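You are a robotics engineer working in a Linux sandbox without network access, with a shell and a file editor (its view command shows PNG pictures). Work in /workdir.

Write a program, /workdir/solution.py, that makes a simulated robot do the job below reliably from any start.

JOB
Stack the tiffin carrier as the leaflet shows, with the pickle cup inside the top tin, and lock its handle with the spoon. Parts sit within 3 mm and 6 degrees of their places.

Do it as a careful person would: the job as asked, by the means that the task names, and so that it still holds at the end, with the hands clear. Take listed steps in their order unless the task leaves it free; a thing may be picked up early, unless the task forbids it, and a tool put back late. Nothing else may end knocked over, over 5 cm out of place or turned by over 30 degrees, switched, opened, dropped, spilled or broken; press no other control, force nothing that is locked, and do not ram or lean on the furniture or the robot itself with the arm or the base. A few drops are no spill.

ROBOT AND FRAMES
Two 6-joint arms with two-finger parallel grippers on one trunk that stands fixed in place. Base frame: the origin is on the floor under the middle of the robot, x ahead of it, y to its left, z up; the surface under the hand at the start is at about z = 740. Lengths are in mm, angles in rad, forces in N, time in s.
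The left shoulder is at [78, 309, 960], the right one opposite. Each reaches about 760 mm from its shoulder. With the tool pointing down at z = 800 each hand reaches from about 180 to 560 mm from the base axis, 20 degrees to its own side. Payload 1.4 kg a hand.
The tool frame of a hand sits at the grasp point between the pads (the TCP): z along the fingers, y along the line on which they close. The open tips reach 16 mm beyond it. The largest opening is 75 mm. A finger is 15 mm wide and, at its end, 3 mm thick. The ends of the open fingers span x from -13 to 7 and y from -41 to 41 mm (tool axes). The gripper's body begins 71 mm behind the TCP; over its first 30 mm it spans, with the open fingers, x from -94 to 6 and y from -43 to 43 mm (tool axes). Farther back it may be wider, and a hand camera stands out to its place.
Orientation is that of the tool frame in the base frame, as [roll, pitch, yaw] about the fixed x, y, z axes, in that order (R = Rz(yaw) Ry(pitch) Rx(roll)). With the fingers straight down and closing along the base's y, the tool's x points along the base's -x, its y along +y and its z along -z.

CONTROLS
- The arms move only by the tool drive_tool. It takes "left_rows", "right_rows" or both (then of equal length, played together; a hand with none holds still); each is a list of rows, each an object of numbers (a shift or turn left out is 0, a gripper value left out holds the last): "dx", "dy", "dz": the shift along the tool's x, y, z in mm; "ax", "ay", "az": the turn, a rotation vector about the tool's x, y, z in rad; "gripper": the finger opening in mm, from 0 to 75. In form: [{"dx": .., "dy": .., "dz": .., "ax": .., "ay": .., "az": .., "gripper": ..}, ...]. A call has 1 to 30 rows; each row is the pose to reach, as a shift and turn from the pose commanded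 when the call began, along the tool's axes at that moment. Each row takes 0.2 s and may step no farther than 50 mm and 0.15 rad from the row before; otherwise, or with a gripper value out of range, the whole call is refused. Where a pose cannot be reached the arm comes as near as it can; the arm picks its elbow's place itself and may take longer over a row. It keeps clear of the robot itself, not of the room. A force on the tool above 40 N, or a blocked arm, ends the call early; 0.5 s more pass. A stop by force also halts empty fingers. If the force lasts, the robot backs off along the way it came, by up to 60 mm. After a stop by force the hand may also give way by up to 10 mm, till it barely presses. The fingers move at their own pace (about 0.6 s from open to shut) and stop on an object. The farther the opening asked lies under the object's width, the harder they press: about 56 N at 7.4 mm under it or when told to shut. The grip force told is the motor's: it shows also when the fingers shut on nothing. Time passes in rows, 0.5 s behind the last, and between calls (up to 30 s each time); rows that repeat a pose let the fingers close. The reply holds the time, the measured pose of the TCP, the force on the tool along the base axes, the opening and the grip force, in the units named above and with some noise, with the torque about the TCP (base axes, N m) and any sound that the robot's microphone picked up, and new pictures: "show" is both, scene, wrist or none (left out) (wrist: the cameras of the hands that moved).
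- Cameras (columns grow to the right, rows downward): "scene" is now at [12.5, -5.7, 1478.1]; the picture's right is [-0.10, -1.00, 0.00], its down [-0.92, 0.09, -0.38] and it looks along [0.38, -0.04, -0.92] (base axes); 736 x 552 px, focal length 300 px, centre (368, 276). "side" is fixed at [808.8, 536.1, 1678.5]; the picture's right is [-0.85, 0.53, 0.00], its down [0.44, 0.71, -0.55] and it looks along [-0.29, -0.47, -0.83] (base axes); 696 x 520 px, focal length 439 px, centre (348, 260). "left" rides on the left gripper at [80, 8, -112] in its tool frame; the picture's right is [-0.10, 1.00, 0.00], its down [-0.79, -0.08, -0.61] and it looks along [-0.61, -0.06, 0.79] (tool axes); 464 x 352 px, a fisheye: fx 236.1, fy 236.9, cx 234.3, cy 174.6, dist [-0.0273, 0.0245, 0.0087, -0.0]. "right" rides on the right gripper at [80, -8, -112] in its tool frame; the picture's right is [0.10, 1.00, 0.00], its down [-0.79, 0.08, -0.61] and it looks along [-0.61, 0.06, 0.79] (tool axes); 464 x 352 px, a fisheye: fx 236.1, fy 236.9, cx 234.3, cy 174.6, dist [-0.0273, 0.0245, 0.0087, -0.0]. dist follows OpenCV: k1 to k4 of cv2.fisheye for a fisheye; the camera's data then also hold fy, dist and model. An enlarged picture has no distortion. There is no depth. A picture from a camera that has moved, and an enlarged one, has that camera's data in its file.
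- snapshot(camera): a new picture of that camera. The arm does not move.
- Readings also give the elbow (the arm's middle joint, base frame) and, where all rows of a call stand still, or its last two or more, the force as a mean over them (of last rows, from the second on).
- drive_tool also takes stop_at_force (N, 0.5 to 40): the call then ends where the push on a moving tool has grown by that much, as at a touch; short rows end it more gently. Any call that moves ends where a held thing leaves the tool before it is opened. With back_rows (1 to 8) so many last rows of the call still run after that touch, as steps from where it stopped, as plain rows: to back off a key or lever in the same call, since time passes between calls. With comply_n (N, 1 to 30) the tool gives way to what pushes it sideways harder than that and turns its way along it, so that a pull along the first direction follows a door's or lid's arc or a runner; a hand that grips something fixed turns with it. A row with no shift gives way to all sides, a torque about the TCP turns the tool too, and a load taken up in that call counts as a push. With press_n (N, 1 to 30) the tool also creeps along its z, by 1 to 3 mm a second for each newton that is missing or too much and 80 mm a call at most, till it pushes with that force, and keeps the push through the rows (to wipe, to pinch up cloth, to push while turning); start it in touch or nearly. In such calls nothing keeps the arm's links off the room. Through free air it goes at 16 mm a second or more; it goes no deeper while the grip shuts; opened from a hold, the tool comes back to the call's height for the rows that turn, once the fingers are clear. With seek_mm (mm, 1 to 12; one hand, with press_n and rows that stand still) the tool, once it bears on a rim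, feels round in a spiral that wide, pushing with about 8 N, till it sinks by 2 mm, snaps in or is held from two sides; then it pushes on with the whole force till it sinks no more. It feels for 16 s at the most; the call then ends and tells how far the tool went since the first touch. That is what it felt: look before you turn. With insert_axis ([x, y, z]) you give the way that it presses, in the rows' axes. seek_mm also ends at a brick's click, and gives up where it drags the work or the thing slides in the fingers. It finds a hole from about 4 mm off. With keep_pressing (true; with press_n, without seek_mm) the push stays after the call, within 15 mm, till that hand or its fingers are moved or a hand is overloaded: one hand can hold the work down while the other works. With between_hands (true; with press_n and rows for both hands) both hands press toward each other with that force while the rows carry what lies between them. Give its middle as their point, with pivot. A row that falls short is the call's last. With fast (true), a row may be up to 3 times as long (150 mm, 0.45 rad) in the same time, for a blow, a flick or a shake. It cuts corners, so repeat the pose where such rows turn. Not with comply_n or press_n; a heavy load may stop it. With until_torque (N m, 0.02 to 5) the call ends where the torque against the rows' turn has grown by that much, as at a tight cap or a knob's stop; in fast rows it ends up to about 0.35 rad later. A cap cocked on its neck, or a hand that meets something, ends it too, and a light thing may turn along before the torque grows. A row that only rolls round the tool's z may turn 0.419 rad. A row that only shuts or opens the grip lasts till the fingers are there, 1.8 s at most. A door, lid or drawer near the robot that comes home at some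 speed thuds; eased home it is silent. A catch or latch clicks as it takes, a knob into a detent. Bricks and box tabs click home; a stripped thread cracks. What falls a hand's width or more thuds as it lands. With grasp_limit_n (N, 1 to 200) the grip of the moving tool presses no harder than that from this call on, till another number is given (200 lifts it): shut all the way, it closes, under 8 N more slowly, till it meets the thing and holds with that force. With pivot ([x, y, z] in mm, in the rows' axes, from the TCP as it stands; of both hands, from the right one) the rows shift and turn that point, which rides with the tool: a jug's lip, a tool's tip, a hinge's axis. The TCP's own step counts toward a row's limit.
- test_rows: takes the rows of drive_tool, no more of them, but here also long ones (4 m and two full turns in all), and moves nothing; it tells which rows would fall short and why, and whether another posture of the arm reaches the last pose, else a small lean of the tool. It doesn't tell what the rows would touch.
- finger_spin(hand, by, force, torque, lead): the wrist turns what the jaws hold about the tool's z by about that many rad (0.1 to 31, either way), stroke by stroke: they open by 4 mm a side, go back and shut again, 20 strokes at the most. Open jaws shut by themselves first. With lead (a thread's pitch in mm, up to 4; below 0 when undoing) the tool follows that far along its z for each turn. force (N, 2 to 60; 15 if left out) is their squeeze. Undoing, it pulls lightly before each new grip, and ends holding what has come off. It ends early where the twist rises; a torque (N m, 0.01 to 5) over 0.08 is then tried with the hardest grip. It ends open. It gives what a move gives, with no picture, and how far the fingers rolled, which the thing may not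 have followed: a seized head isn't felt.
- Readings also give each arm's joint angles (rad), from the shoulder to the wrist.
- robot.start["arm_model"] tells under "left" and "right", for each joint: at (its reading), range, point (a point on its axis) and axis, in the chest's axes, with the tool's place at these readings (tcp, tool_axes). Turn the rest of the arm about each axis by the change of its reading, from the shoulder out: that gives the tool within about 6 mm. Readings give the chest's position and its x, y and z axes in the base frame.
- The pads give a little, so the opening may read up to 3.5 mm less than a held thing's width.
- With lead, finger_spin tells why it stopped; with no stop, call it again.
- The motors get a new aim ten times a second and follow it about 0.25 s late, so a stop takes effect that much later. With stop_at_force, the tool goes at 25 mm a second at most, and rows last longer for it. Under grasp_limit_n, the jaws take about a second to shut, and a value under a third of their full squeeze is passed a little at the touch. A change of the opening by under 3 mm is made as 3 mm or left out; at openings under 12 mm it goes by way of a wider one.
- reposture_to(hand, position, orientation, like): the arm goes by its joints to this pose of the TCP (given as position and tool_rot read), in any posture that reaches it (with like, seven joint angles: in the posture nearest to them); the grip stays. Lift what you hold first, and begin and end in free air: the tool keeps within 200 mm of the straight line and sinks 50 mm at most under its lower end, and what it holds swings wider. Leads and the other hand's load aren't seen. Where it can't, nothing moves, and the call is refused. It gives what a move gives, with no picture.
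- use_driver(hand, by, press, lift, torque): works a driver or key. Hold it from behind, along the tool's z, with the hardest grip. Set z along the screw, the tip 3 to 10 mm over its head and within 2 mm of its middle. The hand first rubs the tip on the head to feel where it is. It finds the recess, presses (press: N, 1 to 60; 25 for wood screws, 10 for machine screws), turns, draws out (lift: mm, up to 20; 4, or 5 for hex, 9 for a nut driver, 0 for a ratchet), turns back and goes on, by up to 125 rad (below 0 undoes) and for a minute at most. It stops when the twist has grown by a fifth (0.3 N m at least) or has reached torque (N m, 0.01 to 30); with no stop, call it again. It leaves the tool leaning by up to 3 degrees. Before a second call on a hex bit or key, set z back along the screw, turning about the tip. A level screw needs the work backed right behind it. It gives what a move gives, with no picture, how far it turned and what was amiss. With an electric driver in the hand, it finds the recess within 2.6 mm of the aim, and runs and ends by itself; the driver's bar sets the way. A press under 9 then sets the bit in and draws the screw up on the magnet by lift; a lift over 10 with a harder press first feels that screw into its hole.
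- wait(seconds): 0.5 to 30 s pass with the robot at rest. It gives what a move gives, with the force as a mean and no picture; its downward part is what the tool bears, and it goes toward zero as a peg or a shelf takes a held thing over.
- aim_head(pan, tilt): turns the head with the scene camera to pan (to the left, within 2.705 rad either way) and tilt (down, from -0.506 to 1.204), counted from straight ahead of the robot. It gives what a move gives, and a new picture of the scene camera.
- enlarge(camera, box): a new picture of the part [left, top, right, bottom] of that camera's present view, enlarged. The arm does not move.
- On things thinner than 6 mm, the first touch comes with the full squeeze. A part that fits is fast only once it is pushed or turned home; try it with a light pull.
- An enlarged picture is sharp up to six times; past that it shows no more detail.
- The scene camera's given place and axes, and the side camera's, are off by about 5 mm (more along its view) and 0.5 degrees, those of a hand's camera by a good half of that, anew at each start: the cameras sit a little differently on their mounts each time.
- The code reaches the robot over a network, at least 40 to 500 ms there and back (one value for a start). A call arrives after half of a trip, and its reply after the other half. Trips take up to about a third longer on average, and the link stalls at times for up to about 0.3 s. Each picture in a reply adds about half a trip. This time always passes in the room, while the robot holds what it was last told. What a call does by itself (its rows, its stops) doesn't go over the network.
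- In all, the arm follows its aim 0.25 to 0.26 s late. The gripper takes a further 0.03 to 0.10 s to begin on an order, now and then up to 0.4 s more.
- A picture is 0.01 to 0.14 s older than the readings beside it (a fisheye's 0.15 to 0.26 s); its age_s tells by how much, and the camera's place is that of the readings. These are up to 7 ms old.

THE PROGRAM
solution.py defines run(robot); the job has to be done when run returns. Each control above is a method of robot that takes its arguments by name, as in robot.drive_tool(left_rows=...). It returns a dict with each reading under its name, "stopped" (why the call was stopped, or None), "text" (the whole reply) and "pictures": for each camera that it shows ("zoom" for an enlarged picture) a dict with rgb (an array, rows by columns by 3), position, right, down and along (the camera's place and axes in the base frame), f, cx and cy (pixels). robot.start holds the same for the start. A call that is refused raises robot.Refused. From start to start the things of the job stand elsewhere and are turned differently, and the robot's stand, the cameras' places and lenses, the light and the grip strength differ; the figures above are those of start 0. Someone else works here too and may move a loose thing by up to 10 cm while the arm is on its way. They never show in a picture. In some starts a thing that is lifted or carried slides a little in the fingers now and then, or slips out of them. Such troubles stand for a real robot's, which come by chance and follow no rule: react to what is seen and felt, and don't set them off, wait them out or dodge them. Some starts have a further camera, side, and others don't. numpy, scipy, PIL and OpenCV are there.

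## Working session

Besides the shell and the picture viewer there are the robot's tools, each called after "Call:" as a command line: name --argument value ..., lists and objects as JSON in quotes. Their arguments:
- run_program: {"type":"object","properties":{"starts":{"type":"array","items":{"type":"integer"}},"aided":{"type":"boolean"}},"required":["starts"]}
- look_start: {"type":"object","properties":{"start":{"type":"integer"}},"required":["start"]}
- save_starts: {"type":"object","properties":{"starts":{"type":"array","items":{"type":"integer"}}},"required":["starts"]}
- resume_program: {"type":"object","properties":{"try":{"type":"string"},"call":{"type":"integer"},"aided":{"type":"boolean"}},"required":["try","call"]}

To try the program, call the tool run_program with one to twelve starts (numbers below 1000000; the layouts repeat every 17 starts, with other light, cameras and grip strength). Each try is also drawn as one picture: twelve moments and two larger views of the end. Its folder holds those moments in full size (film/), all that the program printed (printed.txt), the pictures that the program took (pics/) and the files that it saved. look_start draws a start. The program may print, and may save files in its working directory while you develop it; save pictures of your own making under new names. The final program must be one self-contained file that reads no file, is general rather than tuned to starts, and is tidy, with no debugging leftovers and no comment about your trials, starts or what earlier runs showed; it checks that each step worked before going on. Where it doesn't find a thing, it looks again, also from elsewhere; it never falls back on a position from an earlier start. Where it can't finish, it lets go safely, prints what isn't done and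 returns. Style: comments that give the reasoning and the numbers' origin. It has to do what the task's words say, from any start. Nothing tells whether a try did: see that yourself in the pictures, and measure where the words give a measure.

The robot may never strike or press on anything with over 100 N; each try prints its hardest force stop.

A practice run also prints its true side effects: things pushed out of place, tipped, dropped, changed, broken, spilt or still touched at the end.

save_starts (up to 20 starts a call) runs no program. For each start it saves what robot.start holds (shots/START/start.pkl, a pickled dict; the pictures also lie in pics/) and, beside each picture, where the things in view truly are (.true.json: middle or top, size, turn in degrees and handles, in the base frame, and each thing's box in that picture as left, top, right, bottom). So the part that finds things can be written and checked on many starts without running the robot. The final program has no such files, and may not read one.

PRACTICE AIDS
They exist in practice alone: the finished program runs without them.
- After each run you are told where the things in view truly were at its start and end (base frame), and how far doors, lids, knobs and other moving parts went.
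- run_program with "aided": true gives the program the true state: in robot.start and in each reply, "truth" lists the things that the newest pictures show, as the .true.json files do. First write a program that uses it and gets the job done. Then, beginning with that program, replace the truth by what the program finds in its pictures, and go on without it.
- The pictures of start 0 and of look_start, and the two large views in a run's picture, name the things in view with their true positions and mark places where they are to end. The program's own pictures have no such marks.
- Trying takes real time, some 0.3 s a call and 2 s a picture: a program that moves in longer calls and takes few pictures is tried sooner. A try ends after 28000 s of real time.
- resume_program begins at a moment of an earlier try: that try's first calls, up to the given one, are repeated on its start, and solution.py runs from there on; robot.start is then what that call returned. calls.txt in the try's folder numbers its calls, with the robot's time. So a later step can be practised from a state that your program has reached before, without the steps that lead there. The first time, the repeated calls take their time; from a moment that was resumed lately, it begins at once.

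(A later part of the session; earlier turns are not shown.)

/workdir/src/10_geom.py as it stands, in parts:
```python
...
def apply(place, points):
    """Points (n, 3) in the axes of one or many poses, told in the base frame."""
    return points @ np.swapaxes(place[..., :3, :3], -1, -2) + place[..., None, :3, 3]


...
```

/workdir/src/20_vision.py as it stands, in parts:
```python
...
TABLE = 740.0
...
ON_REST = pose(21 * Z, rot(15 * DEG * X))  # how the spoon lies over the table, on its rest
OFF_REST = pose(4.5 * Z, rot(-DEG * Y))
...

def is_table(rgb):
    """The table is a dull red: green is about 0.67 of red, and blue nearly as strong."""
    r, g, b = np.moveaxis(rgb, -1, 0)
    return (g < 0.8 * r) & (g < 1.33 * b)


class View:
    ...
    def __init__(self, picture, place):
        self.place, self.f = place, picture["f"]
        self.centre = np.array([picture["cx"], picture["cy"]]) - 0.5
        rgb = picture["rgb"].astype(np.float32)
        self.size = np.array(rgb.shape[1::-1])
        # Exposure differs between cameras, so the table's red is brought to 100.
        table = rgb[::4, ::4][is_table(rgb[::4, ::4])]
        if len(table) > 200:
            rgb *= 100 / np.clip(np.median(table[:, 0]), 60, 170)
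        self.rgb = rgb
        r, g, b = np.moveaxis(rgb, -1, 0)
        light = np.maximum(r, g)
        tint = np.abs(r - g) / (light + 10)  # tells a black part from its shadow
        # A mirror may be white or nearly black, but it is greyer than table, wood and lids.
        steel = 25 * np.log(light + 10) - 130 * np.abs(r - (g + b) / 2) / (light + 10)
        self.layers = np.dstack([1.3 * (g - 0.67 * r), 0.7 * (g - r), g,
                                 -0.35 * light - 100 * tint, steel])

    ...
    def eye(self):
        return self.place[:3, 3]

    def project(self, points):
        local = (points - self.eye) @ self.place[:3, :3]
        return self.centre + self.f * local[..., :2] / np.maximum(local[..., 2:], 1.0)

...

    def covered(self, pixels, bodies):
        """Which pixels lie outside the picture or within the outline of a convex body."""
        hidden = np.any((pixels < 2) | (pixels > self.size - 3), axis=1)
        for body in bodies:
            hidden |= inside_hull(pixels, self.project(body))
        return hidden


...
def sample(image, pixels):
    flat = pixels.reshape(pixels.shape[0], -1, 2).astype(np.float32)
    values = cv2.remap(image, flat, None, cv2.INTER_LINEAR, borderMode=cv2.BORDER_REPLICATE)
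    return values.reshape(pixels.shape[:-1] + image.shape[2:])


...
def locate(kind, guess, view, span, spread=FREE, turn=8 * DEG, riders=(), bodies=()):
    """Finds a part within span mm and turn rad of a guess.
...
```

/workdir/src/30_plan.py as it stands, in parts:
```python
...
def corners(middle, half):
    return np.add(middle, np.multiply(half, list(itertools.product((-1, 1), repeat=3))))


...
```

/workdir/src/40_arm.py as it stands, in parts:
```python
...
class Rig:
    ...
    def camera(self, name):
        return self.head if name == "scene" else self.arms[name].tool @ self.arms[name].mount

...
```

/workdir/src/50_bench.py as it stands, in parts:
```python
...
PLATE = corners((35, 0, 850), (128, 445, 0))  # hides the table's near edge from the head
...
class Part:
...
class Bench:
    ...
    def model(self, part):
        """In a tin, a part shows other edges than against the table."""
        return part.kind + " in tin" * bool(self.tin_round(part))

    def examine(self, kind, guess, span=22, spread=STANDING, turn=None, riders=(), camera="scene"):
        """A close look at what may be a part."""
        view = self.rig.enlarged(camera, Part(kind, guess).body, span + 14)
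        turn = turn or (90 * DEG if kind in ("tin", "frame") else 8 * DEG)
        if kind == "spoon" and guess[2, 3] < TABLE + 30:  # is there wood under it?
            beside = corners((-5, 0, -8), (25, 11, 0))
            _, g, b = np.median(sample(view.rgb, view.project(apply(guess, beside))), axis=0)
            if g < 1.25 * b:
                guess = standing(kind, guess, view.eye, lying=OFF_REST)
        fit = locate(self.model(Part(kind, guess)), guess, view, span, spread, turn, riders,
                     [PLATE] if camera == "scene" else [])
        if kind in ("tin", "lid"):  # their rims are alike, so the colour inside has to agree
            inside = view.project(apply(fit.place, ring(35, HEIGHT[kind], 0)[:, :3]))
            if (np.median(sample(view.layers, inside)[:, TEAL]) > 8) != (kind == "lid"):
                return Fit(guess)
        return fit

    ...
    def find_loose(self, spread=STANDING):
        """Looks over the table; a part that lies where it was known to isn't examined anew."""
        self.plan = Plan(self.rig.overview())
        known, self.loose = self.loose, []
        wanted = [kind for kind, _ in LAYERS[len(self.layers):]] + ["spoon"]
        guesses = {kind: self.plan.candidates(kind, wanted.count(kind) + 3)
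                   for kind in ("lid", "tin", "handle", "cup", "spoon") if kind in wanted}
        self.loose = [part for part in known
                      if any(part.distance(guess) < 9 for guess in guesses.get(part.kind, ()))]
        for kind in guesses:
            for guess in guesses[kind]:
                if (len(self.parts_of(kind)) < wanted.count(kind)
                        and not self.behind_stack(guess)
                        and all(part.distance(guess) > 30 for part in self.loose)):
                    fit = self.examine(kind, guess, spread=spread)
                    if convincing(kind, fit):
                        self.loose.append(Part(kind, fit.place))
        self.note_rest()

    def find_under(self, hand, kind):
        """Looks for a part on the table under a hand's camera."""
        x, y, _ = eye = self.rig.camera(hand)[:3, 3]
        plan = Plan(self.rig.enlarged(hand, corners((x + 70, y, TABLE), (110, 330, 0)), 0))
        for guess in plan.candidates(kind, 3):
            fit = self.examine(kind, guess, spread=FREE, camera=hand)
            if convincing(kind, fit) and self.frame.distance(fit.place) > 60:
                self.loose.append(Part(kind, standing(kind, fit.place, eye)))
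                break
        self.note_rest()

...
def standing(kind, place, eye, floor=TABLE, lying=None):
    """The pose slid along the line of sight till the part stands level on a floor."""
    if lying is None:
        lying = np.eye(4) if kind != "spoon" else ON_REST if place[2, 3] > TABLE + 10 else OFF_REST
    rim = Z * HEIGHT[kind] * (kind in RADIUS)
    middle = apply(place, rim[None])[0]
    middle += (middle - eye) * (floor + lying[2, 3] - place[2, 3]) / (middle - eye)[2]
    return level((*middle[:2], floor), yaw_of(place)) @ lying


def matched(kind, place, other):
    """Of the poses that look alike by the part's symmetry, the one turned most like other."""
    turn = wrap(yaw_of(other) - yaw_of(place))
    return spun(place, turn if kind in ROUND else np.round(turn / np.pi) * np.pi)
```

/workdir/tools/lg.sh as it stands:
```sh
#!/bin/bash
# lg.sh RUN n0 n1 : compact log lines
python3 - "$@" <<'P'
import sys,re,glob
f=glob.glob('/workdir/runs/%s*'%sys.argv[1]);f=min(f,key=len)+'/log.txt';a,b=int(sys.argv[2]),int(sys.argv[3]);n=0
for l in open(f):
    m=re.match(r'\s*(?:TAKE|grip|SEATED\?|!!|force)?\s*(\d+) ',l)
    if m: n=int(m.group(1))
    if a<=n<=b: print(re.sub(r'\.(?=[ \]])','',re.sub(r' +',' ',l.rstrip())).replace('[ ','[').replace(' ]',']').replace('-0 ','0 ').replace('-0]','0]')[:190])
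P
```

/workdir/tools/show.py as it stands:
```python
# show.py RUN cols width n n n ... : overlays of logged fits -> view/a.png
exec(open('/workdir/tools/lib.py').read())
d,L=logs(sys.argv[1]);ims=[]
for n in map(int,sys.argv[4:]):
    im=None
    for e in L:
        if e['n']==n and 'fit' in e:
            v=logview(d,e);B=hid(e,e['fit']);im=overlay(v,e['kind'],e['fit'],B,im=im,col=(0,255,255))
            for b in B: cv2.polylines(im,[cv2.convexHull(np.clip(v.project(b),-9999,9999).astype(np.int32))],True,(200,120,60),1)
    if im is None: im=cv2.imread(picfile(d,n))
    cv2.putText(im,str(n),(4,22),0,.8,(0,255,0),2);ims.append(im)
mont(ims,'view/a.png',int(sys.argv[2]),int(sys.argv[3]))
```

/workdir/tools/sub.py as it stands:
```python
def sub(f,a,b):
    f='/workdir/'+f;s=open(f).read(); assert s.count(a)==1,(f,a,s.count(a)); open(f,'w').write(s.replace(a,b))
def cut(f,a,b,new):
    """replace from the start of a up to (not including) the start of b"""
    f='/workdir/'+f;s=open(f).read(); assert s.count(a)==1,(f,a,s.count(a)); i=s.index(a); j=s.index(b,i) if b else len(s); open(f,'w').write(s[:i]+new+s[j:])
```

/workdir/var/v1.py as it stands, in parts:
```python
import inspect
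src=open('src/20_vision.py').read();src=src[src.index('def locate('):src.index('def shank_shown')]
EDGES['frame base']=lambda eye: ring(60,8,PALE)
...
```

```bash
cd /workdir && python3 - <<'E'
exec(open('tools/sub.py').read())
sub('src/20_vision.py','''        table = rgb[::4, ::4][is_table(rgb[::4, ::4])]
        if len(table) > 200:
            rgb *= 100 / np.clip(np.median(table[:, 0]), 60, 170)
''','''        table = rgb[::4, ::4][is_table(rgb[::4, ::4])]
        self.table_colour = np.median(table, axis=0) if len(table) > 200 else TABLE_COLOUR
        rgb *= 100 / np.clip(self.table_colour[0], 60, 170)
''')
sub('src/20_vision.py','''def is_table(rgb):
    """The table is a dull red: green is about 0.67 of red, and blue nearly as strong."""
''','''TABLE_COLOUR = np.array([100, 70, 64])  # a dull red, as the cameras show it on average


def is_table(rgb):
''')
sub('src/20_vision.py','''    def covered(self, pixels, bodies):''','''    def shows_wood(self, points):
        """Wood is yellower than the table: its green is a fifth stronger against its blue."""
        _, g, b = np.median(sample(self.rgb, self.project(points)), axis=0) / self.table_colour
        return g > 1.09 * b

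    def covered(self, pixels, bodies):''')
sub('src/50_bench.py','''        if kind == "spoon" and guess[2, 3] < TABLE + 30:  # is there wood under it?
            beside = corners((-5, 0, -8), (25, 11, 0))
            _, g, b = np.median(sample(view.rgb, view.project(apply(guess, beside))), axis=0)
            if g < 1.25 * b:
                guess = standing(kind, guess, view.eye, lying=OFF_REST)
        fit = locate(self.model(Part(kind, guess)), guess, view, span, spread, turn, riders,
                     [PLATE] if camera == "scene" else [])
''','''        lying = np.eye(4)
        if kind == "spoon":
            on_rest = view.shows_wood(apply(guess, corners((-5, 0, -8), (25, 11, 0))))
            lying = ON_REST if on_rest else OFF_REST
            guess = standing(kind, guess, view.eye, lying=lying)
        fit = locate(self.model(Part(kind, guess)), guess, view, span, spread, turn, riders,
                     [PLATE] if camera == "scene" else [])
        if camera != "scene":  # a hand's height and tilt are less sure than the table's
            fit.place = standing(kind, fit.place, view.eye, lying=lying)
''')
sub('src/50_bench.py','''        x, y, _ = eye = self.rig.camera(hand)[:3, 3]''','''        x, y, _ = self.rig.camera(hand)[:3, 3]''')
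sub('src/50_bench.py','''Part(kind, standing(kind, fit.place, eye)))''','''Part(kind, fit.place))''')
E
grep -n "on_plane" src/*.py; tools/lg.sh 040_start63 494 545 | grep -v spoon_in_posts | cut -c1-200
```

```text
src/20_vision.py:214:    def on_plane(self, pixels, z):
TAKE 494 t=863 spoon right [356.7 -69.3 895.4] -> [360.3 -19.5 897.6] lean 0 cost 0.6 0
 grip 495 42 -> 41.8 shift [0 0 0] skew [0 0 0] sag [-0.5 -0.3 -2.3 0.1 0 2] F [-0.9 1 -0.7]
 497 sight_part spoon 0.76/0.62 [348.7 -71.7 888.2] t43.4 y-92 d[-8 -2.4 -7.2] r[-2 1.1 1.9] F[0 0 0] T 351 -71 896 y-93 t47
 500 sight_part spoon 0.87/0.55 [358.3 -69.9 894.7] t46.0 y-93 d[1.6 -0.6 -0.7] r[-0.2 -1.1 -0.2] F[-1 1 1] T 351 -71 896 y-93 t47
 502 sight_part spoon 0.96/0.56 [358.7 -68 896.7] t45.8 y-93 d[2 1.3 1.3] r[1.5 -0.5 0.4] F[-2 -1 1] T 351 -71 896 y-93 t47
 505 sight_part spoon 0.84/0.49 [355.5 -68.7 895.6] t45.4 y-93 d[-1.2 0.6 0.2] r[-0.4 -0.6 0] F[0 0 -1] T 351 -71 896 y-93 t47
 grip 506 0 -> 26.6 shift [1.3 1.2 4.6] skew [1.1 1.1 -2.1] sag [-1.4 -1.2 -0.5 -0.7 -0.2 3.2] F [-0.8 -0.5 0.2]
 510 sight_part handle 0.73/0.73 [351.3 -7.1 893.5] t2.1 y-92 d[-10.1 -7.2 5.3] r[-1.2 1.6 1.5] F[0 1 0] T 356 -1 888 y-94 t0
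 512 sight_part handle 0.71/0.71 [361.3 0.1 888.7] t0.0 y-94 d[-0.1 0 0.5] r[0 0 0.1] F[3 0 1] T 356 -1 888 y-94 t0
 513 sight_load spoon 0.88/0.34 [355.5 -71.4 903.3] t5.3 y-93 d[-1.5 -1.1 5.5] r[2.8 -1.4 1] F[3 0 1] T 352 -70 896 y-92 t9
 in hand off [1.1 1.1 -6.9] [1.2 -2.9 -0.9]
 514 watch spoon 0.85/0.25 [354.3 -66.5 903.9] t5.7 y-91 d[-1.2 4.9 0.6] r[0.7 -0.1 1.2] F[3 0 1] T 352 -70 896 y-92 t9
 515 stereo spoon 0.80/0.33 [358 -66.4 897.7] t4.6 y-92 d[3.7 0.1 -6.2] r[-1.5 0.4 -0.9] F[3 0 1] T 352 -70 896 y-92 t9
 tip [-52.9 -1.7 3.7] bowl [125.9 2.9 -2.8] rot [4.2 2.1 1.4] shown 85
 515 watch frame 0.78/0.47 [361.3 0.4 740.1] t0.1 y-94 d[0 0 0] r[0 0 0] F[3 0 1] T 356 -2 740 y-94 t0
 517 watch spoon 0.80/0.23 [357.4 -67.6 897.8] t2.8 y-95 d[0.7 -1.3 0.3] r[-0.4 0.1 -1] F[-1 -2 0] T 352 -71 896 y-94 t7
 518 stereo spoon 0.76/0.32 [357.8 -67.7 897.7] t3.1 y-94 d[0.4 0 0] r[1 -0.1 0.9] F[-1 -2 0] T 352 -71 896 y-94 t7
 tip [-51.7 0.9 2.4] bowl [127.2 0.8 -1.8] rot [2.9 1.3 -0.1] shown 85
 518 watch frame 0.79/0.48 [361.4 0.4 740.1] t0.1 y-94 d[0.1 0 0] r[0 0 0] F[-1 -2 0] T 356 -2 740 y-94 t0
 520 watch spoon 0.66/0.19 [357.7 -47.9 899.2] t2.9 y-94 d[-0.5 0.6 0.2] r[-0.2 0 -0.4] F[-3 -3 -1] T 352 -51 897 y-94 t7
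 521 sight_load spoon 0.84/0.33 [359 -48.5 899.6] t2.2 y-94 d[0.8 0 0.6] r[0.6 1 -0.5] F[-3 -3 -1] T 352 -51 897 y-94 t7
 in hand off [1 0.3 -7.4] [0.1 -3.4 -0.4]
 522 watch spoon 0.76/0.24 [356.9 -48.1 900.3] t2.2 y-94 d[-2.1 0.4 0.7] r[0 0 0.5] F[-3 -3 -1] T 352 -51 897 y-94 t7
 523 stereo spoon 0.68/0.25 [358 -48 898.8] t2.1 y-94 d[1.1 0.1 -1.5] r[-0.3 0 0] F[-3 -3 -1] T 352 -51 897 y-94 t7
 tip [-71.3 -0.5 3] bowl [107.6 -0.5 -0.2] rot [1.9 1 0] shown 75
 523 watch frame 0.81/0.44 [361.1 0.4 740.1] t0.1 y-94 d[-0.2 -0.1 0] r[0 0 -0.1] F[-3 -3 -1] T 356 -2 740 y-94 t0
 527 watch spoon 0.71/0.21 [357.1 -48.2 898.3] t3.0 y-94 d[-0.4 0.5 0] r[0.3 0 0.3] F[0 1 0] T 351 -51 897 y-94 t8
 528 sight_load spoon 0.85/0.33 [357.2 -48.8 897.9] t3.8 y-94 d[-0.4 -0.1 -0.4] r[-0.5 -0.9 0.3] F[0 1 0] T 351 -51 897 y-94 t8
 in hand off [1.1 0.7 -7] [1 -3 -0.6]
 529 watch spoon 0.77/0.22 [357.1 -48.2 898.3] t3.9 y-93 d[0 0.6 0.5] r[1 -0.1 0.3] F[0 1 0] T 351 -51 897 y-94 t8
 530 stereo spoon 0.72/0.26 [357.3 -48.1 898.1] t3.8 y-94 d[0.1 0.1 -0.2] r[-1 0.1 -0.6] F[0 1 0] T 351 -51 897 y-94 t8
 tip [-71.4 -0.7 0.3] bowl [107.6 -1 0.5] rot [3.9 -0.1 -0.1] shown 75
 530 watch frame 0.83/0.44 [361.2 0.4 740.1] t0.1 y-94 d[0.1 0 0] r[0 0 0] F[0 1 0] T 356 -2 740 y-94 t0
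 533 watch spoon 0.71/0.19 [358.2 -35 898.5] t3.0 y-94 d[-0.3 0.4 0.2] r[-0.2 0 -0.2] F[-1 0 0] T 353 -38 897 y-94 t8
 534 sight_load spoon 0.71/0.28 [359.3 -35.8 898.1] t2.4 y-95 d[0.7 -0.4 -0.2] r[-0.4 0.7 -0.5] F[-1 0 0] T 353 -38 897 y-94 t8
 in hand off [1.4 -0.1 -6.8] [0.4 -2.5 -0.1]
 535 watch spoon 0.79/0.21 [358.4 -35.2 898.6] t2.6 y-94 d[-0.9 0.7 0.5] r[0.9 -0.1 0.9] F[-1 0 0] T 353 -38 896 y-94 t8
535 Trying again: the spoon isn't seen in the hand
 grip 536 42 -> 41.8 shift [4.5 5.9 -0.5] skew [0.6 1.4 -1.8] sag [-1.6 1.1 -7.6 3.5 -2.4 5.5] F [-0.9 -1.7 -0.7]
 540 examine frame 0.86/0.58 [361.4 0.5 740.1] t0.1 y-94 d[0.2 0.1 0] r[0 0 0.1] F[1 0 0] T 356 -2 740 y-94 t0
TAKE 541 t=942 spoon right [353.9 -36.3 907] -> [360.3 -19.5 897.7] lean 20 cost 0.1 0
 543 sight_part spoon 0.94/0.58 [348 -39 897.5] t12.8 y-91 d[-5.9 -2.7 -9.5] r[-4.2 3.5 0.3] F[4 1 2] T 353 -38 897 y-93 t15
```

```bash
cd /workdir && tools/lg.sh 040_start66 574 625 | grep -v spoon_in_posts | cut -c1-200; cat dev/hooks.py | cut -c1-220
```

```text
 grip 574 42 -> 41.4 shift [0 0 0] skew [0 0 0] sag [-1.1 -3.2 1.8 -0.7 0.4 -0.4] F [1.2 -1.3 1]
 576 sight_part spoon 0.96/0.66 [383.1 -82.9 905.5] t24.1 y-93 d[-1.6 4.8 7.9] r[0.3 -3 2.1] F[0 0 0] T 383 -86 895 y-95 t23
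 579 sight_part spoon 0.97/0.63 [384.3 -85.5 898] t22.1 y-96 d[-0.3 2.2 0.3] r[0.5 -0.2 0] F[-1 -1 2] T 383 -86 895 y-95 t23
 581 sight_part spoon 0.96/0.56 [384.6 -86.3 897.8] t21.9 y-96 d[-0.1 1.4 0.1] r[0.3 -0.1 0] F[1 -1 1] T 383 -86 895 y-95 t23
 grip 582 0 -> 27.0 shift [-0.5 -7.5 -5.2] skew [-1.1 3.2 -2.1] sag [-0.5 -1.6 0.9 -0.3 0.2 -0.2] F [-0.1 -0.5 1.5]
 585 sight_part handle 0.65/0.65 [390.6 -28.8 899.4] t2.9 y-95 d[0.7 -9.2 11.2] r[-1.4 -2.5 0.2] F[0 0 0] T 387 -17 888 y-95 t0
 587 sight_part handle 0.70/0.70 [389.5 -20.1 889.4] t0.2 y-95 d[-0.3 -0.4 1.2] r[-0.2 -0.2 0.2] F[3 -1 2] T 387 -17 888 y-95 t0
 588 sight_load spoon 0.76/0.53 [384.8 -86.9 897.4] t3.0 y-95 d[0.6 0.3 -0.2] r[0 -0.1 -0.4] F[3 -1 2] T 383 -86 897 y-95 t4
 in hand off [-1 -0.6 0.7] [0.2 0 0.3]
 589 watch spoon 0.72/0.25 [387.3 -87.1 897.1] t3.0 y-94 d[2.5 -0.2 -0.3] r[0.6 0 1.2] F[3 -1 2] T 383 -86 897 y-95 t4
 590 stereo spoon 0.72/0.34 [386.3 -87 898.8] t2.9 y-95 d[-1.1 0.1 1.7] r[-1 0.2 -0.7] F[3 -1 2] T 383 -86 897 y-95 t4
 tip [-52.9 0.9 0.6] bowl [126.1 1.2 1.5] rot [2.9 -0.3 0.1] shown 80
 590 watch frame 0.82/0.50 [390.4 -20.1 740.1] t0.1 y-95 d[0 0 0] r[0 0 0] F[3 -1 2] T 388 -19 740 y85 t0
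 592 watch spoon 0.78/0.30 [385.9 -86.2 896.6] t2.8 y-96 d[0.3 0.7 -0.1] r[0.1 0 -0.8] F[0 0 0] T 382 -85 896 y-95 t4
 593 stereo spoon 0.80/0.36 [384.8 -86.4 898.4] t3.2 y-95 d[-1.1 -0.2 1.8] r[1.2 -0.1 0.7] F[0 0 0] T 382 -85 896 y-95 t4
 tip [-53.4 -0.1 3.8] bowl [125.5 -0.7 -1.7] rot [2.8 1.7 -0.2] shown 80
 593 watch frame 0.82/0.51 [390.4 -20.2 740.1] t0.1 y-95 d[-0.1 -0.1 0] r[0 0 0] F[0 0 0] T 388 -19 740 y85 t0
 594 watch spoon 0.64/0.23 [384 -86.2 898.5] t3.0 y-96 d[-0.8 0.2 0.1] r[-0.2 0.1 -0.6] F[0 0 0] T 382 -85 896 y-95 t4
 595 stereo spoon 0.72/0.32 [384.5 -86.3 897.7] t3.5 y-95 d[0.5 0 -0.8] r[0.8 -0.1 0.5] F[0 0 0] T 382 -85 896 y-95 t4
 tip [-53.5 -0.1 3.9] bowl [125.3 -1 -3.1] rot [2.8 2.3 -0.3] shown 80
 595 watch frame 0.81/0.50 [390.5 -20.1 740.1] t0.1 y-95 d[0.1 0.1 0] r[0 0 0.1] F[0 0 0] T 388 -19 740 y85 t0
 597 watch spoon 0.71/0.27 [383.9 -86.7 896.9] t2.7 y-96 d[-0.5 -0.3 0] r[-0.1 0 -1.1] F[0 0 0] T 382 -86 896 y-95 t4
 598 stereo spoon 0.76/0.34 [384.5 -86.8 896] t2.9 y-95 d[0.6 -0.1 -0.9] r[0.8 -0.1 0.8] F[0 0 0] T 382 -86 896 y-95 t4
 tip [-52.9 -0.3 0.2] bowl [126 -1.2 -3.2] rot [2.8 1.1 -0.3] shown 80
 598 watch frame 0.82/0.52 [390.4 -20.2 740.1] t0.1 y-95 d[-0.1 0 0] r[0 0 -0.1] F[0 0 0] T 388 -19 740 y85 t0
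 602 watch spoon 0.74/0.27 [386.4 -68.8 896.5] t2.6 y-97 d[-0.2 0.4 0.4] r[-0.7 0.2 -2] F[-2 -2 -2] T 384 -68 897 y-94 t4
 603 stereo spoon 0.75/0.31 [386.4 -68.9 896.5] t4.1 y-95 d[0.1 -0.1 0] r[2.6 -0.3 1.8] F[-2 -2 -2] T 384 -68 897 y-94 t4
 tip [-70.9 0 4.4] bowl [107.9 -0.2 -5.5] rot [2.7 3.2 -0.1] shown 75
 603 watch frame 0.72/0.44 [390.5 -20.1 740.1] t0.1 y-95 d[0.2 0.1 0] r[0 0 0.1] F[-2 -2 -2] T 388 -19 740 y85 t0
 607 watch spoon 0.65/0.25 [388.7 -70 896] t3.2 y-94 d[2.4 -1.1 -0.1] r[0.1 -0.1 1.1] F[0 -1 -1] T 384 -69 897 y-94 t4
 608 stereo spoon 0.64/0.27 [387.4 -70 897.9] t3.0 y-94 d[-1.3 0 2] r[-0.8 0 -0.5] F[0 -1 -1] T 384 -69 897 y-94 t4
 tip [-69.9 -0.4 1] bowl [109.1 1.6 -0.3] rot [3 0.4 0.6] shown 80
 608 watch frame 0.74/0.45 [390.5 -20.1 740.1] t0.1 y-95 d[0 0 0] r[0 0 0] F[0 -1 -1] T 388 -19 740 y85 t0
 613 watch spoon 0.61/0.21 [391.1 -48.9 897.7] t3.5 y-94 d[1.5 6.8 -0.1] r[0.1 -0.1 0.9] F[0 1 1] T 386 -55 897 y-95 t4
 614 sight_load spoon 0.81/0.50 [389.4 -56.1 901.9] t5.1 y-95 d[-0.2 -0.4 4.1] r[2.7 -0.3 0.1] F[0 1 1] T 386 -55 897 y-95 t4
 in hand off [-1.4 -0.7 -3.4] [0.2 -2.7 0.4]
 615 watch spoon 0.59/0.22 [386.9 -56.7 901.8] t5.4 y-93 d[-2.5 -0.5 -0.2] r[0.2 -0.2 2] F[0 1 1] T 386 -55 897 y-95 t4
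615 Trying again: the spoon isn't seen in the hand
 grip 616 42 -> 42.2 shift [1.4 -8.3 -6.6] skew [2.4 3.2 -1.7] sag [-0.6 -5.7 8.4 -5.3 3.4 -0.4] F [2.7 1.1 1.4]
 620 examine frame 0.85/0.57 [390.4 -20.1 740.2] t0.1 y-95 d[-0.1 0 0] r[0 0 -0.1] F[1 0 -1] T 388 -19 740 y85 t0
TAKE 621 t=1240 spoon right [388.6 -57.1 897.7] -> [389.1 -40 897.7] lean 20 cost 0.1 0
 623 sight_part spoon 0.98/0.72 [386.6 -48.9 909.6] t17.4 y-93 d[-1.9 8.2 11.9] r[1.6 -1.1 2.1] F[0 1 0] T 386 -55 897 y-95 t15


# DEV HOOKS
import pickle, time, traceback, sys, builtins, base64
np.set_printoptions(precision=1, suppress=True, linewidth=200)
LOG = []; STATES = {}; _logf = []
def log(*a):
    if not _logf: _logf.append(open('log.txt', 'w'))
    builtins.print(*a, file=_logf[0], flush=True)
def print(*a, **k):
    log(Proxy.n, *a); builtins.print(Proxy.n, *[str(x)[:110] for x in a])
class Proxy:
    n = 0; t = 0.0; last = None; F = np.zeros(3); truth = {}
    def __init__(s, r): s.r = r; s.start = r.start; s.Refused = r.Refused
    def __getattr__(s, k):
        f = getattr(s.r, k)
        def g(**a):
            out = f(**a); Proxy.n += 1; Proxy.last = out
            if out.get('time'): Proxy.t = out['time']
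            if k == 'reposture_to': log('   reposture', Proxy.n, np.array(a['position']), out[a['hand'] + '_position'], out['stopped'])
            if k == 'drive_tool':
                h = 'left' if 'left_rows' in a else 'right'
                Proxy.F = np.array(out[h + '_wrist_force'])
                odd = [l for l in out['text'].split('\n') if 'out of reach' in l or not l.startswith(('left', 'right', 'chest', 'head', 'time', 'stops so far'))]
                if out['stopped'] or odd: log('   !!', Proxy.n, out['stopped'], odd)
                if norm(Proxy.F) > 12: log('   force', Proxy.n, Proxy.F, out[h + '_position'])
            return out
        return g
NAMES = {'tiffin frame': 'frame', 'tiffin tin': 'tin', 'tin lid': 'lid', 'pickle cup': 'cup', 'carrying handle': 'handle', 'locking spoon': 'spoon'}
def true_of(kind, place):
    kind = kind.split()[0]
    T = [t for t in (Proxy.last or {}).get('truth') or [] if NAMES.get(t['name']) == kind]
    if not T: return ''
    t = min(T, key=lambda t: norm(np.array(t['centre']) - place[:3, 3] - Z * HEIGHT[kind] / 2))
    return 'T %d %d %.0f y%d t%d' % (*t['centre'][:2], t['centre'][2] - t['size'][2] / 2 * (kind != 'spoon'), t['yaw'], t['tilt'])
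def note(who, kind, guess, view, fit, a=(), k={}):
    LOG.append(dict(n=getattr(view, 'n', Proxy.n), who=who, kind=kind, guess=guess, cam=view.place, a=a, k=k, fit=fit.place, share=fit.share, truth=(Proxy.last or {}).get('truth')))
    d, r = offset(guess, fit.place)
    log(' %3d %-10s %-6s %.2f/%.2f %s t%.1f y%.0f d%s r%s F%s %s' % (Proxy.n, who, kind, fit.share, fit.seen, fit.place[:3, 3], tilt_of(fit.place) / DEG, yaw_of(fit.place) / DEG, d, r / DEG, np.rint(Proxy.F).astype(int),
_locate = locate
def locate(kind, guess, view, span, spread=FREE, turn=8 * DEG, riders=(), bodies=()):
    fit = _locate(kind, guess, view, span, spread, turn, riders, bodies)
    note(sys._getframe(1).f_code.co_name, kind, guess, view, fit, (span, spread, turn), dict(riders=riders, bodies=bodies))
    return fit
_triangulate = triangulate
def triangulate(place, sights, span, spread):
    fit = _triangulate(place, sights, span, spread)
    note('stereo', 'spoon', place, sights[1][1], fit, (span, spread), dict(bodies=sights[1][2]))
    if JOB:
        P = inv(JOB[0].bench.spoon_seat()) @ fit.place
        log('       tip', apply(P, -100 * X[None])[0], 'bowl', apply(P, BOWL * X[None])[0], 'rot', rotvec(P[:3, :3]) / DEG, 'shown %.0f' % shank_shown(fit.place[None], *sights[1][1:])[0])
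    return fit
JOB = []
def after(cls, name, f):
    o = getattr(cls, name)
    def g(*a, **k):
        r = o(*a, **k); f(r, *a, **k); return r
    setattr(cls, name, g)
def before(cls, name, f):
    o = getattr(cls, name)
    def g(*a, **k):
        f(*a, **k); return o(*a, **k)
    setattr(cls, name, g)
SUMMARY = []
before(Job, "achieve", lambda s, *a: JOB.insert(0, s))
def _take(s, m, *a, **k):
    SUMMARY.append('%s@%d' % (m.part.kind[:3], Proxy.n))
    log('TAKE', Proxy.n, 't=%.0f' % Proxy.t, m.part.kind, m.hand, m.part.place[:3, 3], '->', m.goal[:3, 3], 'lean %.0f cost %.1f' % (m.grasp.family[1] / DEG, m.cost), np.array(m.grasp.family[0]))
before(Job, 'close_on', _take)
after(Rig, 'enlarged', lambda r, *a, **k: setattr(r, 'n', Proxy.n))
after(Arm, 'grip', lambda r, s, o, **k: log('   grip', Proxy.n, o, '->', s.opening, 'shift', s.shift, 'skew', s.skew / DEG, 'sag', s.sag * 1000, 'F', Proxy.F))
after(Arm, 'seen_at', lambda r, s, t: LOG.append(dict(n=Proxy.n, who='seen', hand=s.hand, reading=s.reading, tool=t, load=s.load and s.load.kind)))
after(Job, 'sight_load', lambda r, s, arm: log('     in hand off', *[v * k for v, k in zip(offset(inv(arm.load.grasp.tool), arm.load.in_hand), (1, 1 / DEG))]))
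before(Bench, 'accept', lambda s, p: log('SEATED?', Proxy.n, len(s.layers), p.kind, *[v * k for v, k in zip(offset(s.seat(), p.place), (1, 1 / DEG))]))
after(Bench, 'accept', lambda r, s, p: (SUMMARY.append('ok' if r else 'NO'), log('   ->', r)))
def freeze(o, memo):
    if isinstance(o, (Plan, Proxy)): return None
    if isinstance(o, dict): return {k: (('shape', v.shape) if k == 'rgb' else freeze(v, memo)) for k, v in o.items() if k not in ('pictures', 'truth')}
    if isinstance(o, list): return [freeze(v, memo) for v in o]
    if type(o).__name__ in globals() and hasattr(o, '__dict__'):
        if id(o) not in memo:
            memo[id(o)] = d = {'__c': type(o).__name__}; d.update(freeze(o.__dict__, memo))
        return memo[id(o)]
    return o
def thaw(o, memo):
    if isinstance(o, list): return [thaw(v, memo) for v in o]
    if not isinstance(o, dict): return o
    if '__c' not in o: return {k: (np.zeros(v[1], np.uint8) if k == 'rgb' else thaw(v, memo)) for k, v in o.items()}
    if id(o) not in memo:
        c = globals()[o['__c']]; memo[id(o)] = x = c.__new__(c); x.__dict__.update({k: thaw(v, memo) for k, v in o.items() if k != '__c'})
    return memo[id(o)]
for _n in ('add_layer', 'lock'):
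    if hasattr(Job, _n): before(Job, _n, lambda s, *a: STATES.__setitem__(Proxy.n, pickle.dumps(freeze(s, {}))))
def revive(robot, blob, n):
    job = thaw(pickle.loads(base64.b64decode(blob)), {}); job.rig.robot = robot; Proxy.n = n
    job.bench.plan = Plan(job.rig.overview()); return job
_run = run
def run(robot):
    try: _run(Proxy(robot))
    except Exception: builtins.print(traceback.format_exc()[-700:]); log(traceback.format_exc())
    pickle.dump(LOG, open('log.pkl', 'wb')); pickle.dump(STATES, open('states.pkl', 'wb'))
    builtins.print(' '.join(SUMMARY), 'cpu %.0f' % time.process_time())
```

```bash
cd /workdir && for r in runs/039* runs/040*; do echo -n "${r:5} head: "; grep ' watch  *spoon' $r/log.txt | awk '{print $4}' | sort -t/ -k2 -n | head -3 | tr '\n' ' '; echo -n " minshare "; grep ' watch  *spoon' $r/log.txt | awk '{print $4}' | sort -n | head -1 | tr '\n' ' ';echo -n " stereo: "; grep ' stereo' $r/log.txt | awk '{print $4}' | sort -t/ -k2 -n | head -2 | tr '\n' ' '; echo -n " minshare "; grep ' stereo' $r/log.txt | awk '{print $4}' | sort -n | head -1; done; tools/lg.sh 040_start57 48 80 | cut -c1-200
```

```text
039_start34 head: 0.96/0.41 0.96/0.42 0.99/0.44  minshare 0.81/0.45  stereo: 0.73/0.38 0.74/0.39  minshare 0.73/0.38
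039_start35 head: 0.87/0.27 0.88/0.28 0.94/0.30  minshare 0.84/0.33  stereo: 0.72/0.28 0.76/0.30  minshare 0.72/0.28
039_start36 head: 0.99/0.32 0.91/0.33 1.00/0.34  minshare 0.82/0.52  stereo: 0.82/0.30 0.76/0.32  minshare 0.66/0.47
039_start37 head: 0.88/0.26 0.89/0.26 0.92/0.27  minshare 0.69/0.47  stereo: 0.75/0.30 0.75/0.31  minshare 0.65/0.43
039_start38 head: 0.58/0.18 0.61/0.18 0.72/0.21  minshare 0.58/0.18  stereo: 0.58/0.23 0.59/0.23  minshare 0.58/0.23
039_start40 head: 0.69/0.23 0.66/0.24 0.68/0.25  minshare 0.66/0.24  stereo: 0.64/0.27 0.66/0.27  minshare 0.64/0.27
039_start41 head: 0.85/0.41 0.91/0.41 0.93/0.41  minshare 0.85/0.41  stereo: 0.75/0.36 0.80/0.37  minshare 0.75/0.36
039_start43 head: 0.88/0.27 0.96/0.28 0.91/0.31  minshare 0.85/0.58  stereo: 0.72/0.29 0.77/0.29  minshare 0.72/0.29
039_start46 head: 0.84/0.22 0.88/0.23 0.82/0.24  minshare 0.73/0.51  stereo: 0.77/0.24 0.74/0.29  minshare 0.70/0.53
039_start47 head: 0.63/0.22 0.67/0.28 0.96/0.30  minshare 0.63/0.22  stereo: 0.78/0.28 0.62/0.29  minshare 0.62/0.29
039_start49 head: 0.27/0.20 0.65/0.21 0.64/0.22  minshare 0.27/0.20  stereo: 0.57/0.22 0.56/0.24  minshare 0.56/0.24
039_start8 head: 0.86/0.25 0.94/0.26 0.89/0.28  minshare 0.83/0.50  stereo: 0.75/0.24 0.71/0.28  minshare 0.69/0.32
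040_start39 head: 0.74/0.37 0.80/0.38 0.75/0.39  minshare 0.74/0.37  stereo: 0.75/0.35 0.77/0.36  minshare 0.71/0.39
040_start44 head: 0.93/0.27 0.84/0.29 1.00/0.30  minshare 0.78/0.51  stereo: 0.77/0.24 0.74/0.31  minshare 0.74/0.31
040_start45 head: 0.92/0.29 0.98/0.31 0.95/0.32  minshare 0.89/0.33  stereo: 0.80/0.27 0.73/0.28  minshare 0.73/0.28
040_start48 head: 0.72/0.22 0.67/0.23 0.69/0.23  minshare 0.59/0.25  stereo: 0.66/0.24 0.73/0.26  minshare 0.62/0.30
040_start50 head: 0.66/0.24 0.72/0.24 0.79/0.25  minshare 0.66/0.24  stereo: 0.65/0.24 0.64/0.26  minshare 0.64/0.26
040_start51 head: 0.61/0.33 0.76/0.34 0.70/0.37  minshare 0.61/0.33  stereo: 0.62/0.33 0.63/0.34  minshare 0.62/0.33
040_start53 head: 0.78/0.29 0.85/0.29 0.86/0.32  minshare 0.78/0.29  stereo: 0.70/0.30 0.74/0.30  minshare 0.70/0.30
040_start57 head: 0.76/0.24 0.77/0.26 0.90/0.28  minshare 0.76/0.24  stereo: 0.68/0.26 0.76/0.26  minshare 0.68/0.26
040_start60 head: 0.99/0.29 0.97/0.32 0.99/0.32  minshare 0.91/0.69  stereo: 0.74/0.29 0.81/0.29  minshare 0.74/0.29
040_start63 head: 0.66/0.19 0.71/0.19 0.71/0.21  minshare 0.66/0.19  stereo: 0.66/0.25 0.68/0.25  minshare 0.66/0.25
040_start64 head: 0.94/0.29 0.99/0.29 0.98/0.31  minshare 0.92/0.82  stereo: 0.80/0.28 0.72/0.29  minshare 0.72/0.29
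040_start66 head: 0.61/0.21 0.59/0.22 0.64/0.23  minshare 0.59/0.22  stereo: 0.64/0.27 0.66/0.29  minshare 0.60/0.30
 49 sight_part handle 0.85/0.85 [294.6 -46.8 740] t0.3 y82 d[0.8 0.7 0] r[0.1 -0.3 0.2] F[0 0 0] T 295 -47 740 y-98 t0
 52 sight_part handle 0.77/0.74 [292.5 -47.2 739.7] t0.1 y82 d[-1.2 0.3 -0.3] r[-0.1 0.1 -0.1] F[-2 2 0] T 295 -47 740 y-98 t0
 grip 53 0 -> 17.0 shift [-12.4 -10.5 -3.3] skew [-3 -9.7 -0.5] sag [-0.6 -1.4 2.9 -4.7 0.8 2.5] F [-0.8 1.4 -0.7]
 55 sight_load handle 0.88/0.67 [292.1 -45 766] t3.4 y82 d[-0.2 -0.1 -0.4] r[-0.8 -3.7 -0.2] F[0 -1 -2] T 295 -45 766 y-98 t0
 in hand off [1.5 -0.1 0.6] [0.3 -3.8 0.1]
 58 sight_load handle 0.92/0.70 [305.7 349.4 786.3] t0.7 y180 d[-0.1 0 0] r[0 0.2 0.1] F[-1 0 2] T 307 353 789 y0 t6
 in hand off [1.5 -0.1 0.5] [0.1 -3.8 0.1]
 59 watch handle 0.98/0.62 [308.1 354.9 788.9] t4.9 y179 d[2.4 5.5 2.6] r[3.2 -4.3 -0.5] F[-1 0 2] T 307 353 789 y0 t6
 force 60 [-6 -0.8 13.8] [315.7, 347.3, 816.1]
 force 61 [-4.4 1 11.8] [315.3, 346.6, 814.9]
 force 63 [0.6 2.4 12] [313.4, 345.6, 807.2]
 64 watch handle 0.36/0.32 [323.8 350.7 760.5] t1.9 y-171 d[10.2 2.3 0.4] r[0.1 0 8.7] F[1 2 12] T 320 348 765 y0 t22
 65 sight_load handle 0.31/0.28 [319.6 346.9 765.6] t14.7 y-171 d[6 -1.5 5.6] r[-14.2 0.7 9] F[1 2 12] T 319 348 765 y0 t22
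 in hand off [1.5 -0.1 0.5] [0.1 -3.8 0.1]
 66 watch handle 0.50/0.31 [326.5 351.5 759.2] t5.4 y-173 d[12.9 3.1 -0.9] r[1.9 -3.4 7.2] F[1 2 12] T 319 348 765 y0 t22
66 Trying again: the handle isn't seen in the hand
 grip 74 38 -> 38.4 shift [-12.4 -10.5 -3.3] skew [-3 -9.7 -0.5] sag [2.4 22 12.8 -22 9.3 -2.7] F [-1 -0.9 1.9]
 78 examine frame 0.92/0.72 [422.6 -32.3 739.9] t0.0 y-102 d[0 0.1 -0.1] r[0 0 0] F[1 -1 -1] T 423 -32 740 y78 t0
 79 examine tin 0.24/0.24 [393.1 -24.6 757.3] t17.6 y-113 d[-29.5 7.8 12.4] r[6.4 16.4 -10.8] F[1 -1 -1] T 474 192 740 y-100 t0
 80 examine tin 0.06/0.06 [422.9 -31.2 766.4] t0.9 y-115 d[0.2 1.1 -0.6] r[-0.8 -0.4 -12.4] F[1 -1 -1] T 474 192 740 y-100 t0
```

```bash
cd /workdir; tools/lg.sh 040_start57 8 48 | cut -c1-200; python3 tools/show.py 040_start57 2 700 34 59 64 65; grep -n snapshot runs/040_start57/calls.txt | head
```

```text
 10 examine frame 0.90/0.90 [420.9 -30.6 732.2] t0.2 y78 d[3.9 0.4 -7.8] r[0.2 0 77.6] F[1 1 -1] T 423 -32 740 y78 t0
 12 examine lid 1.00/1.00 [331.3 182.6 732.7] t0.4 y0 d[1.3 0.6 -7.3] r[0.1 0.4 0] F[1 1 -1] T 333 181 740 y-94 t0
 13 examine lid 0.99/0.99 [344.8 -403.7 731.1] t0.4 y0 d[2.8 -3.7 -8.9] r[0.2 0.3 0] F[1 1 -1] T 348 -405 740 y-61 t0
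 14 examine lid 1.00/1.00 [397.7 -225.3 731.6] t0.4 y0 d[1.7 -2.3 -8.4] r[0.2 0.4 0] F[1 1 -1] T 401 -226 740 y-80 t0
 15 examine tin 0.88/0.88 [429.6 381.3 731.6] t0.3 y-47 d[3.6 4.3 -8.4] r[-0.1 0.3 -47.1] F[1 1 -1] T 432 379 740 y-48 t0
 16 examine tin 0.87/0.87 [540.9 -265.6 728.9] t0.3 y83 d[6.9 -3.6 -11.1] r[0.3 0.2 83.4] F[1 1 -1] T 544 -266 740 y83 t0
 17 examine tin 0.88/0.88 [471.6 193.7 731.2] t0.3 y80 d[6.6 2.7 -8.8] r[0.2 0.2 79.6] F[1 1 -1] T 474 192 740 y-100 t0
 18 examine handle 0.82/0.82 [291.2 -45.5 734.9] t0.4 y82 d[0.2 0.5 -5.1] r[0.1 0.4 2.3] F[1 1 -1] T 295 -47 740 y-98 t0
 19 examine cup 1.00/1.00 [567.5 -123.2 730.8] t0.2 y0 d[6.5 -2.2 -9.2] r[0.2 0.2 0] F[1 1 -1] T 570 -124 740 y121 t0
 20 examine spoon 0.28/0.28 [586.2 -46 743.6] t1.0 y-92 d[0.3 -2.1 -0.9] r[0 0 -2.3] F[1 1 -1] T 196 1 761 y-105 t15
 21 examine spoon 0.33/0.33 [383.9 -710.6 748.9] t0.9 y179 d[-8.7 8.5 4.4] r[-0.1 -0.1 -3.3] F[1 1 -1] T 196 1 761 y-105 t15
 22 examine spoon 0.29/0.29 [679.3 403.1 749.1] t0.8 y-160 d[-1.8 1.9 4.6] r[0 -0.2 -2.1] F[1 1 -1] T 196 1 761 y-105 t15
 23 examine spoon 0.19/0.19 [541.4 -195.7 739.8] t1.0 y70 d[-4.7 7.7 -4.7] r[-0.1 -0.1 4.7] F[1 1 -1] T 196 1 761 y-105 t15
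 25 examine spoon 0.27/0.27 [591.2 -48.7 744.5] t1.0 y-91 d[-0.8 -1.8 0] r[0 0 -1] F[1 1 -1] T 196 1 761 y-105 t15
 26 examine spoon 0.11/0.11 [399.9 -731.6 744.5] t1.0 y-177 d[4.3 -0.4 0] r[0 0 0.1] F[1 1 -1] T 196 1 761 y-105 t15
 27 examine spoon 0.17/0.17 [686.8 403.1 744.5] t1.0 y-157 d[-3.4 -1.1 0] r[0 0 0.3] F[1 1 -1] T 196 1 761 y-105 t15
 28 examine spoon 0.16/0.16 [556.9 -202.9 744.5] t1.0 y65 d[1.7 3.5 0] r[0 0 0.1] F[1 1 -1] T 196 1 761 y-105 t15
 30 sight_part handle 0.79/0.79 [286.5 -63.4 742.3] t6.0 y84 d[-7.3 -16 2.3] r[-2 5.7 1.3] F[-3 -3 -2] T 295 -47 740 y-98 t0
 32 examine spoon 0.83/0.83 [193.5 0.2 758] t19.5 y-106 d[-1.5 -4.8 -3] r[-0.2 -4.6 -0.6] F[-3 -3 -2] T 196 1 761 y-105 t15
 35 examine spoon 0.27/0.27 [591.3 -48.8 744.5] t1.0 y-91 d[-0.7 -1.9 0] r[0 0 -0.9] F[0 0 -1] T 196 1 761 y-105 t15
 36 examine spoon 0.12/0.12 [396.5 -731.6 744.5] t1.0 y-177 d[4 -0.4 0] r[0 0 0.1] F[0 0 -1] T 196 1 761 y-105 t15
 37 examine spoon 0.17/0.17 [686.6 403 744.5] t1.0 y-157 d[-3.6 -1.1 0] r[0 0 0.3] F[0 0 -1] T 196 1 761 y-105 t15
 38 examine spoon 0.17/0.17 [535.9 -192 744.5] t1.0 y61 d[-19.2 14.4 0] r[0 0 -3.9] F[0 0 -1] T 196 1 761 y-105 t15
TAKE 38 t=24 handle left [293.8 -47.5 740] -> [306 350 740] lean 10 cost 1.0 across
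 grip 39 38 -> 38.0 shift [0 0 0] skew [0 0 0] sag [0 0 0 0 0 0] F [0.9 0.9 1]
 41 sight_part handle 0.77/0.74 [296.1 -31 740.3] t9.9 y83 d[2.3 16.4 0.3] r[3.3 9.4 0.4] F[-2 6 0] T 295 -47 740 y-98 t0
 44 sight_part handle 0.82/0.82 [289.4 -47.2 739.5] t0.3 y83 d[-4.3 0.3 -0.5] r[-0.2 0.3 0.3] F[-4 3 0] T 295 -47 740 y-98 t0
 46 sight_part handle 0.82/0.82 [291.6 -48.9 741.1] t0.3 y82 d[-2.1 -1.4 1.1] r[0 0.3 -0.2] F[2 -2 0] T 295 -47 740 y-98 t0
1:1 0.1 s snapshot
2:2 0.1 s snapshot
3:3 0.2 s snapshot
4:4 0.3 s snapshot
9:9 6.8 s snapshot
11:11 7.3 s snapshot
24:24 11.1 s snapshot
34:34 40.3 s snapshot
81:81 119.1 s snapshot
116:116 166.8 s snapshot
```

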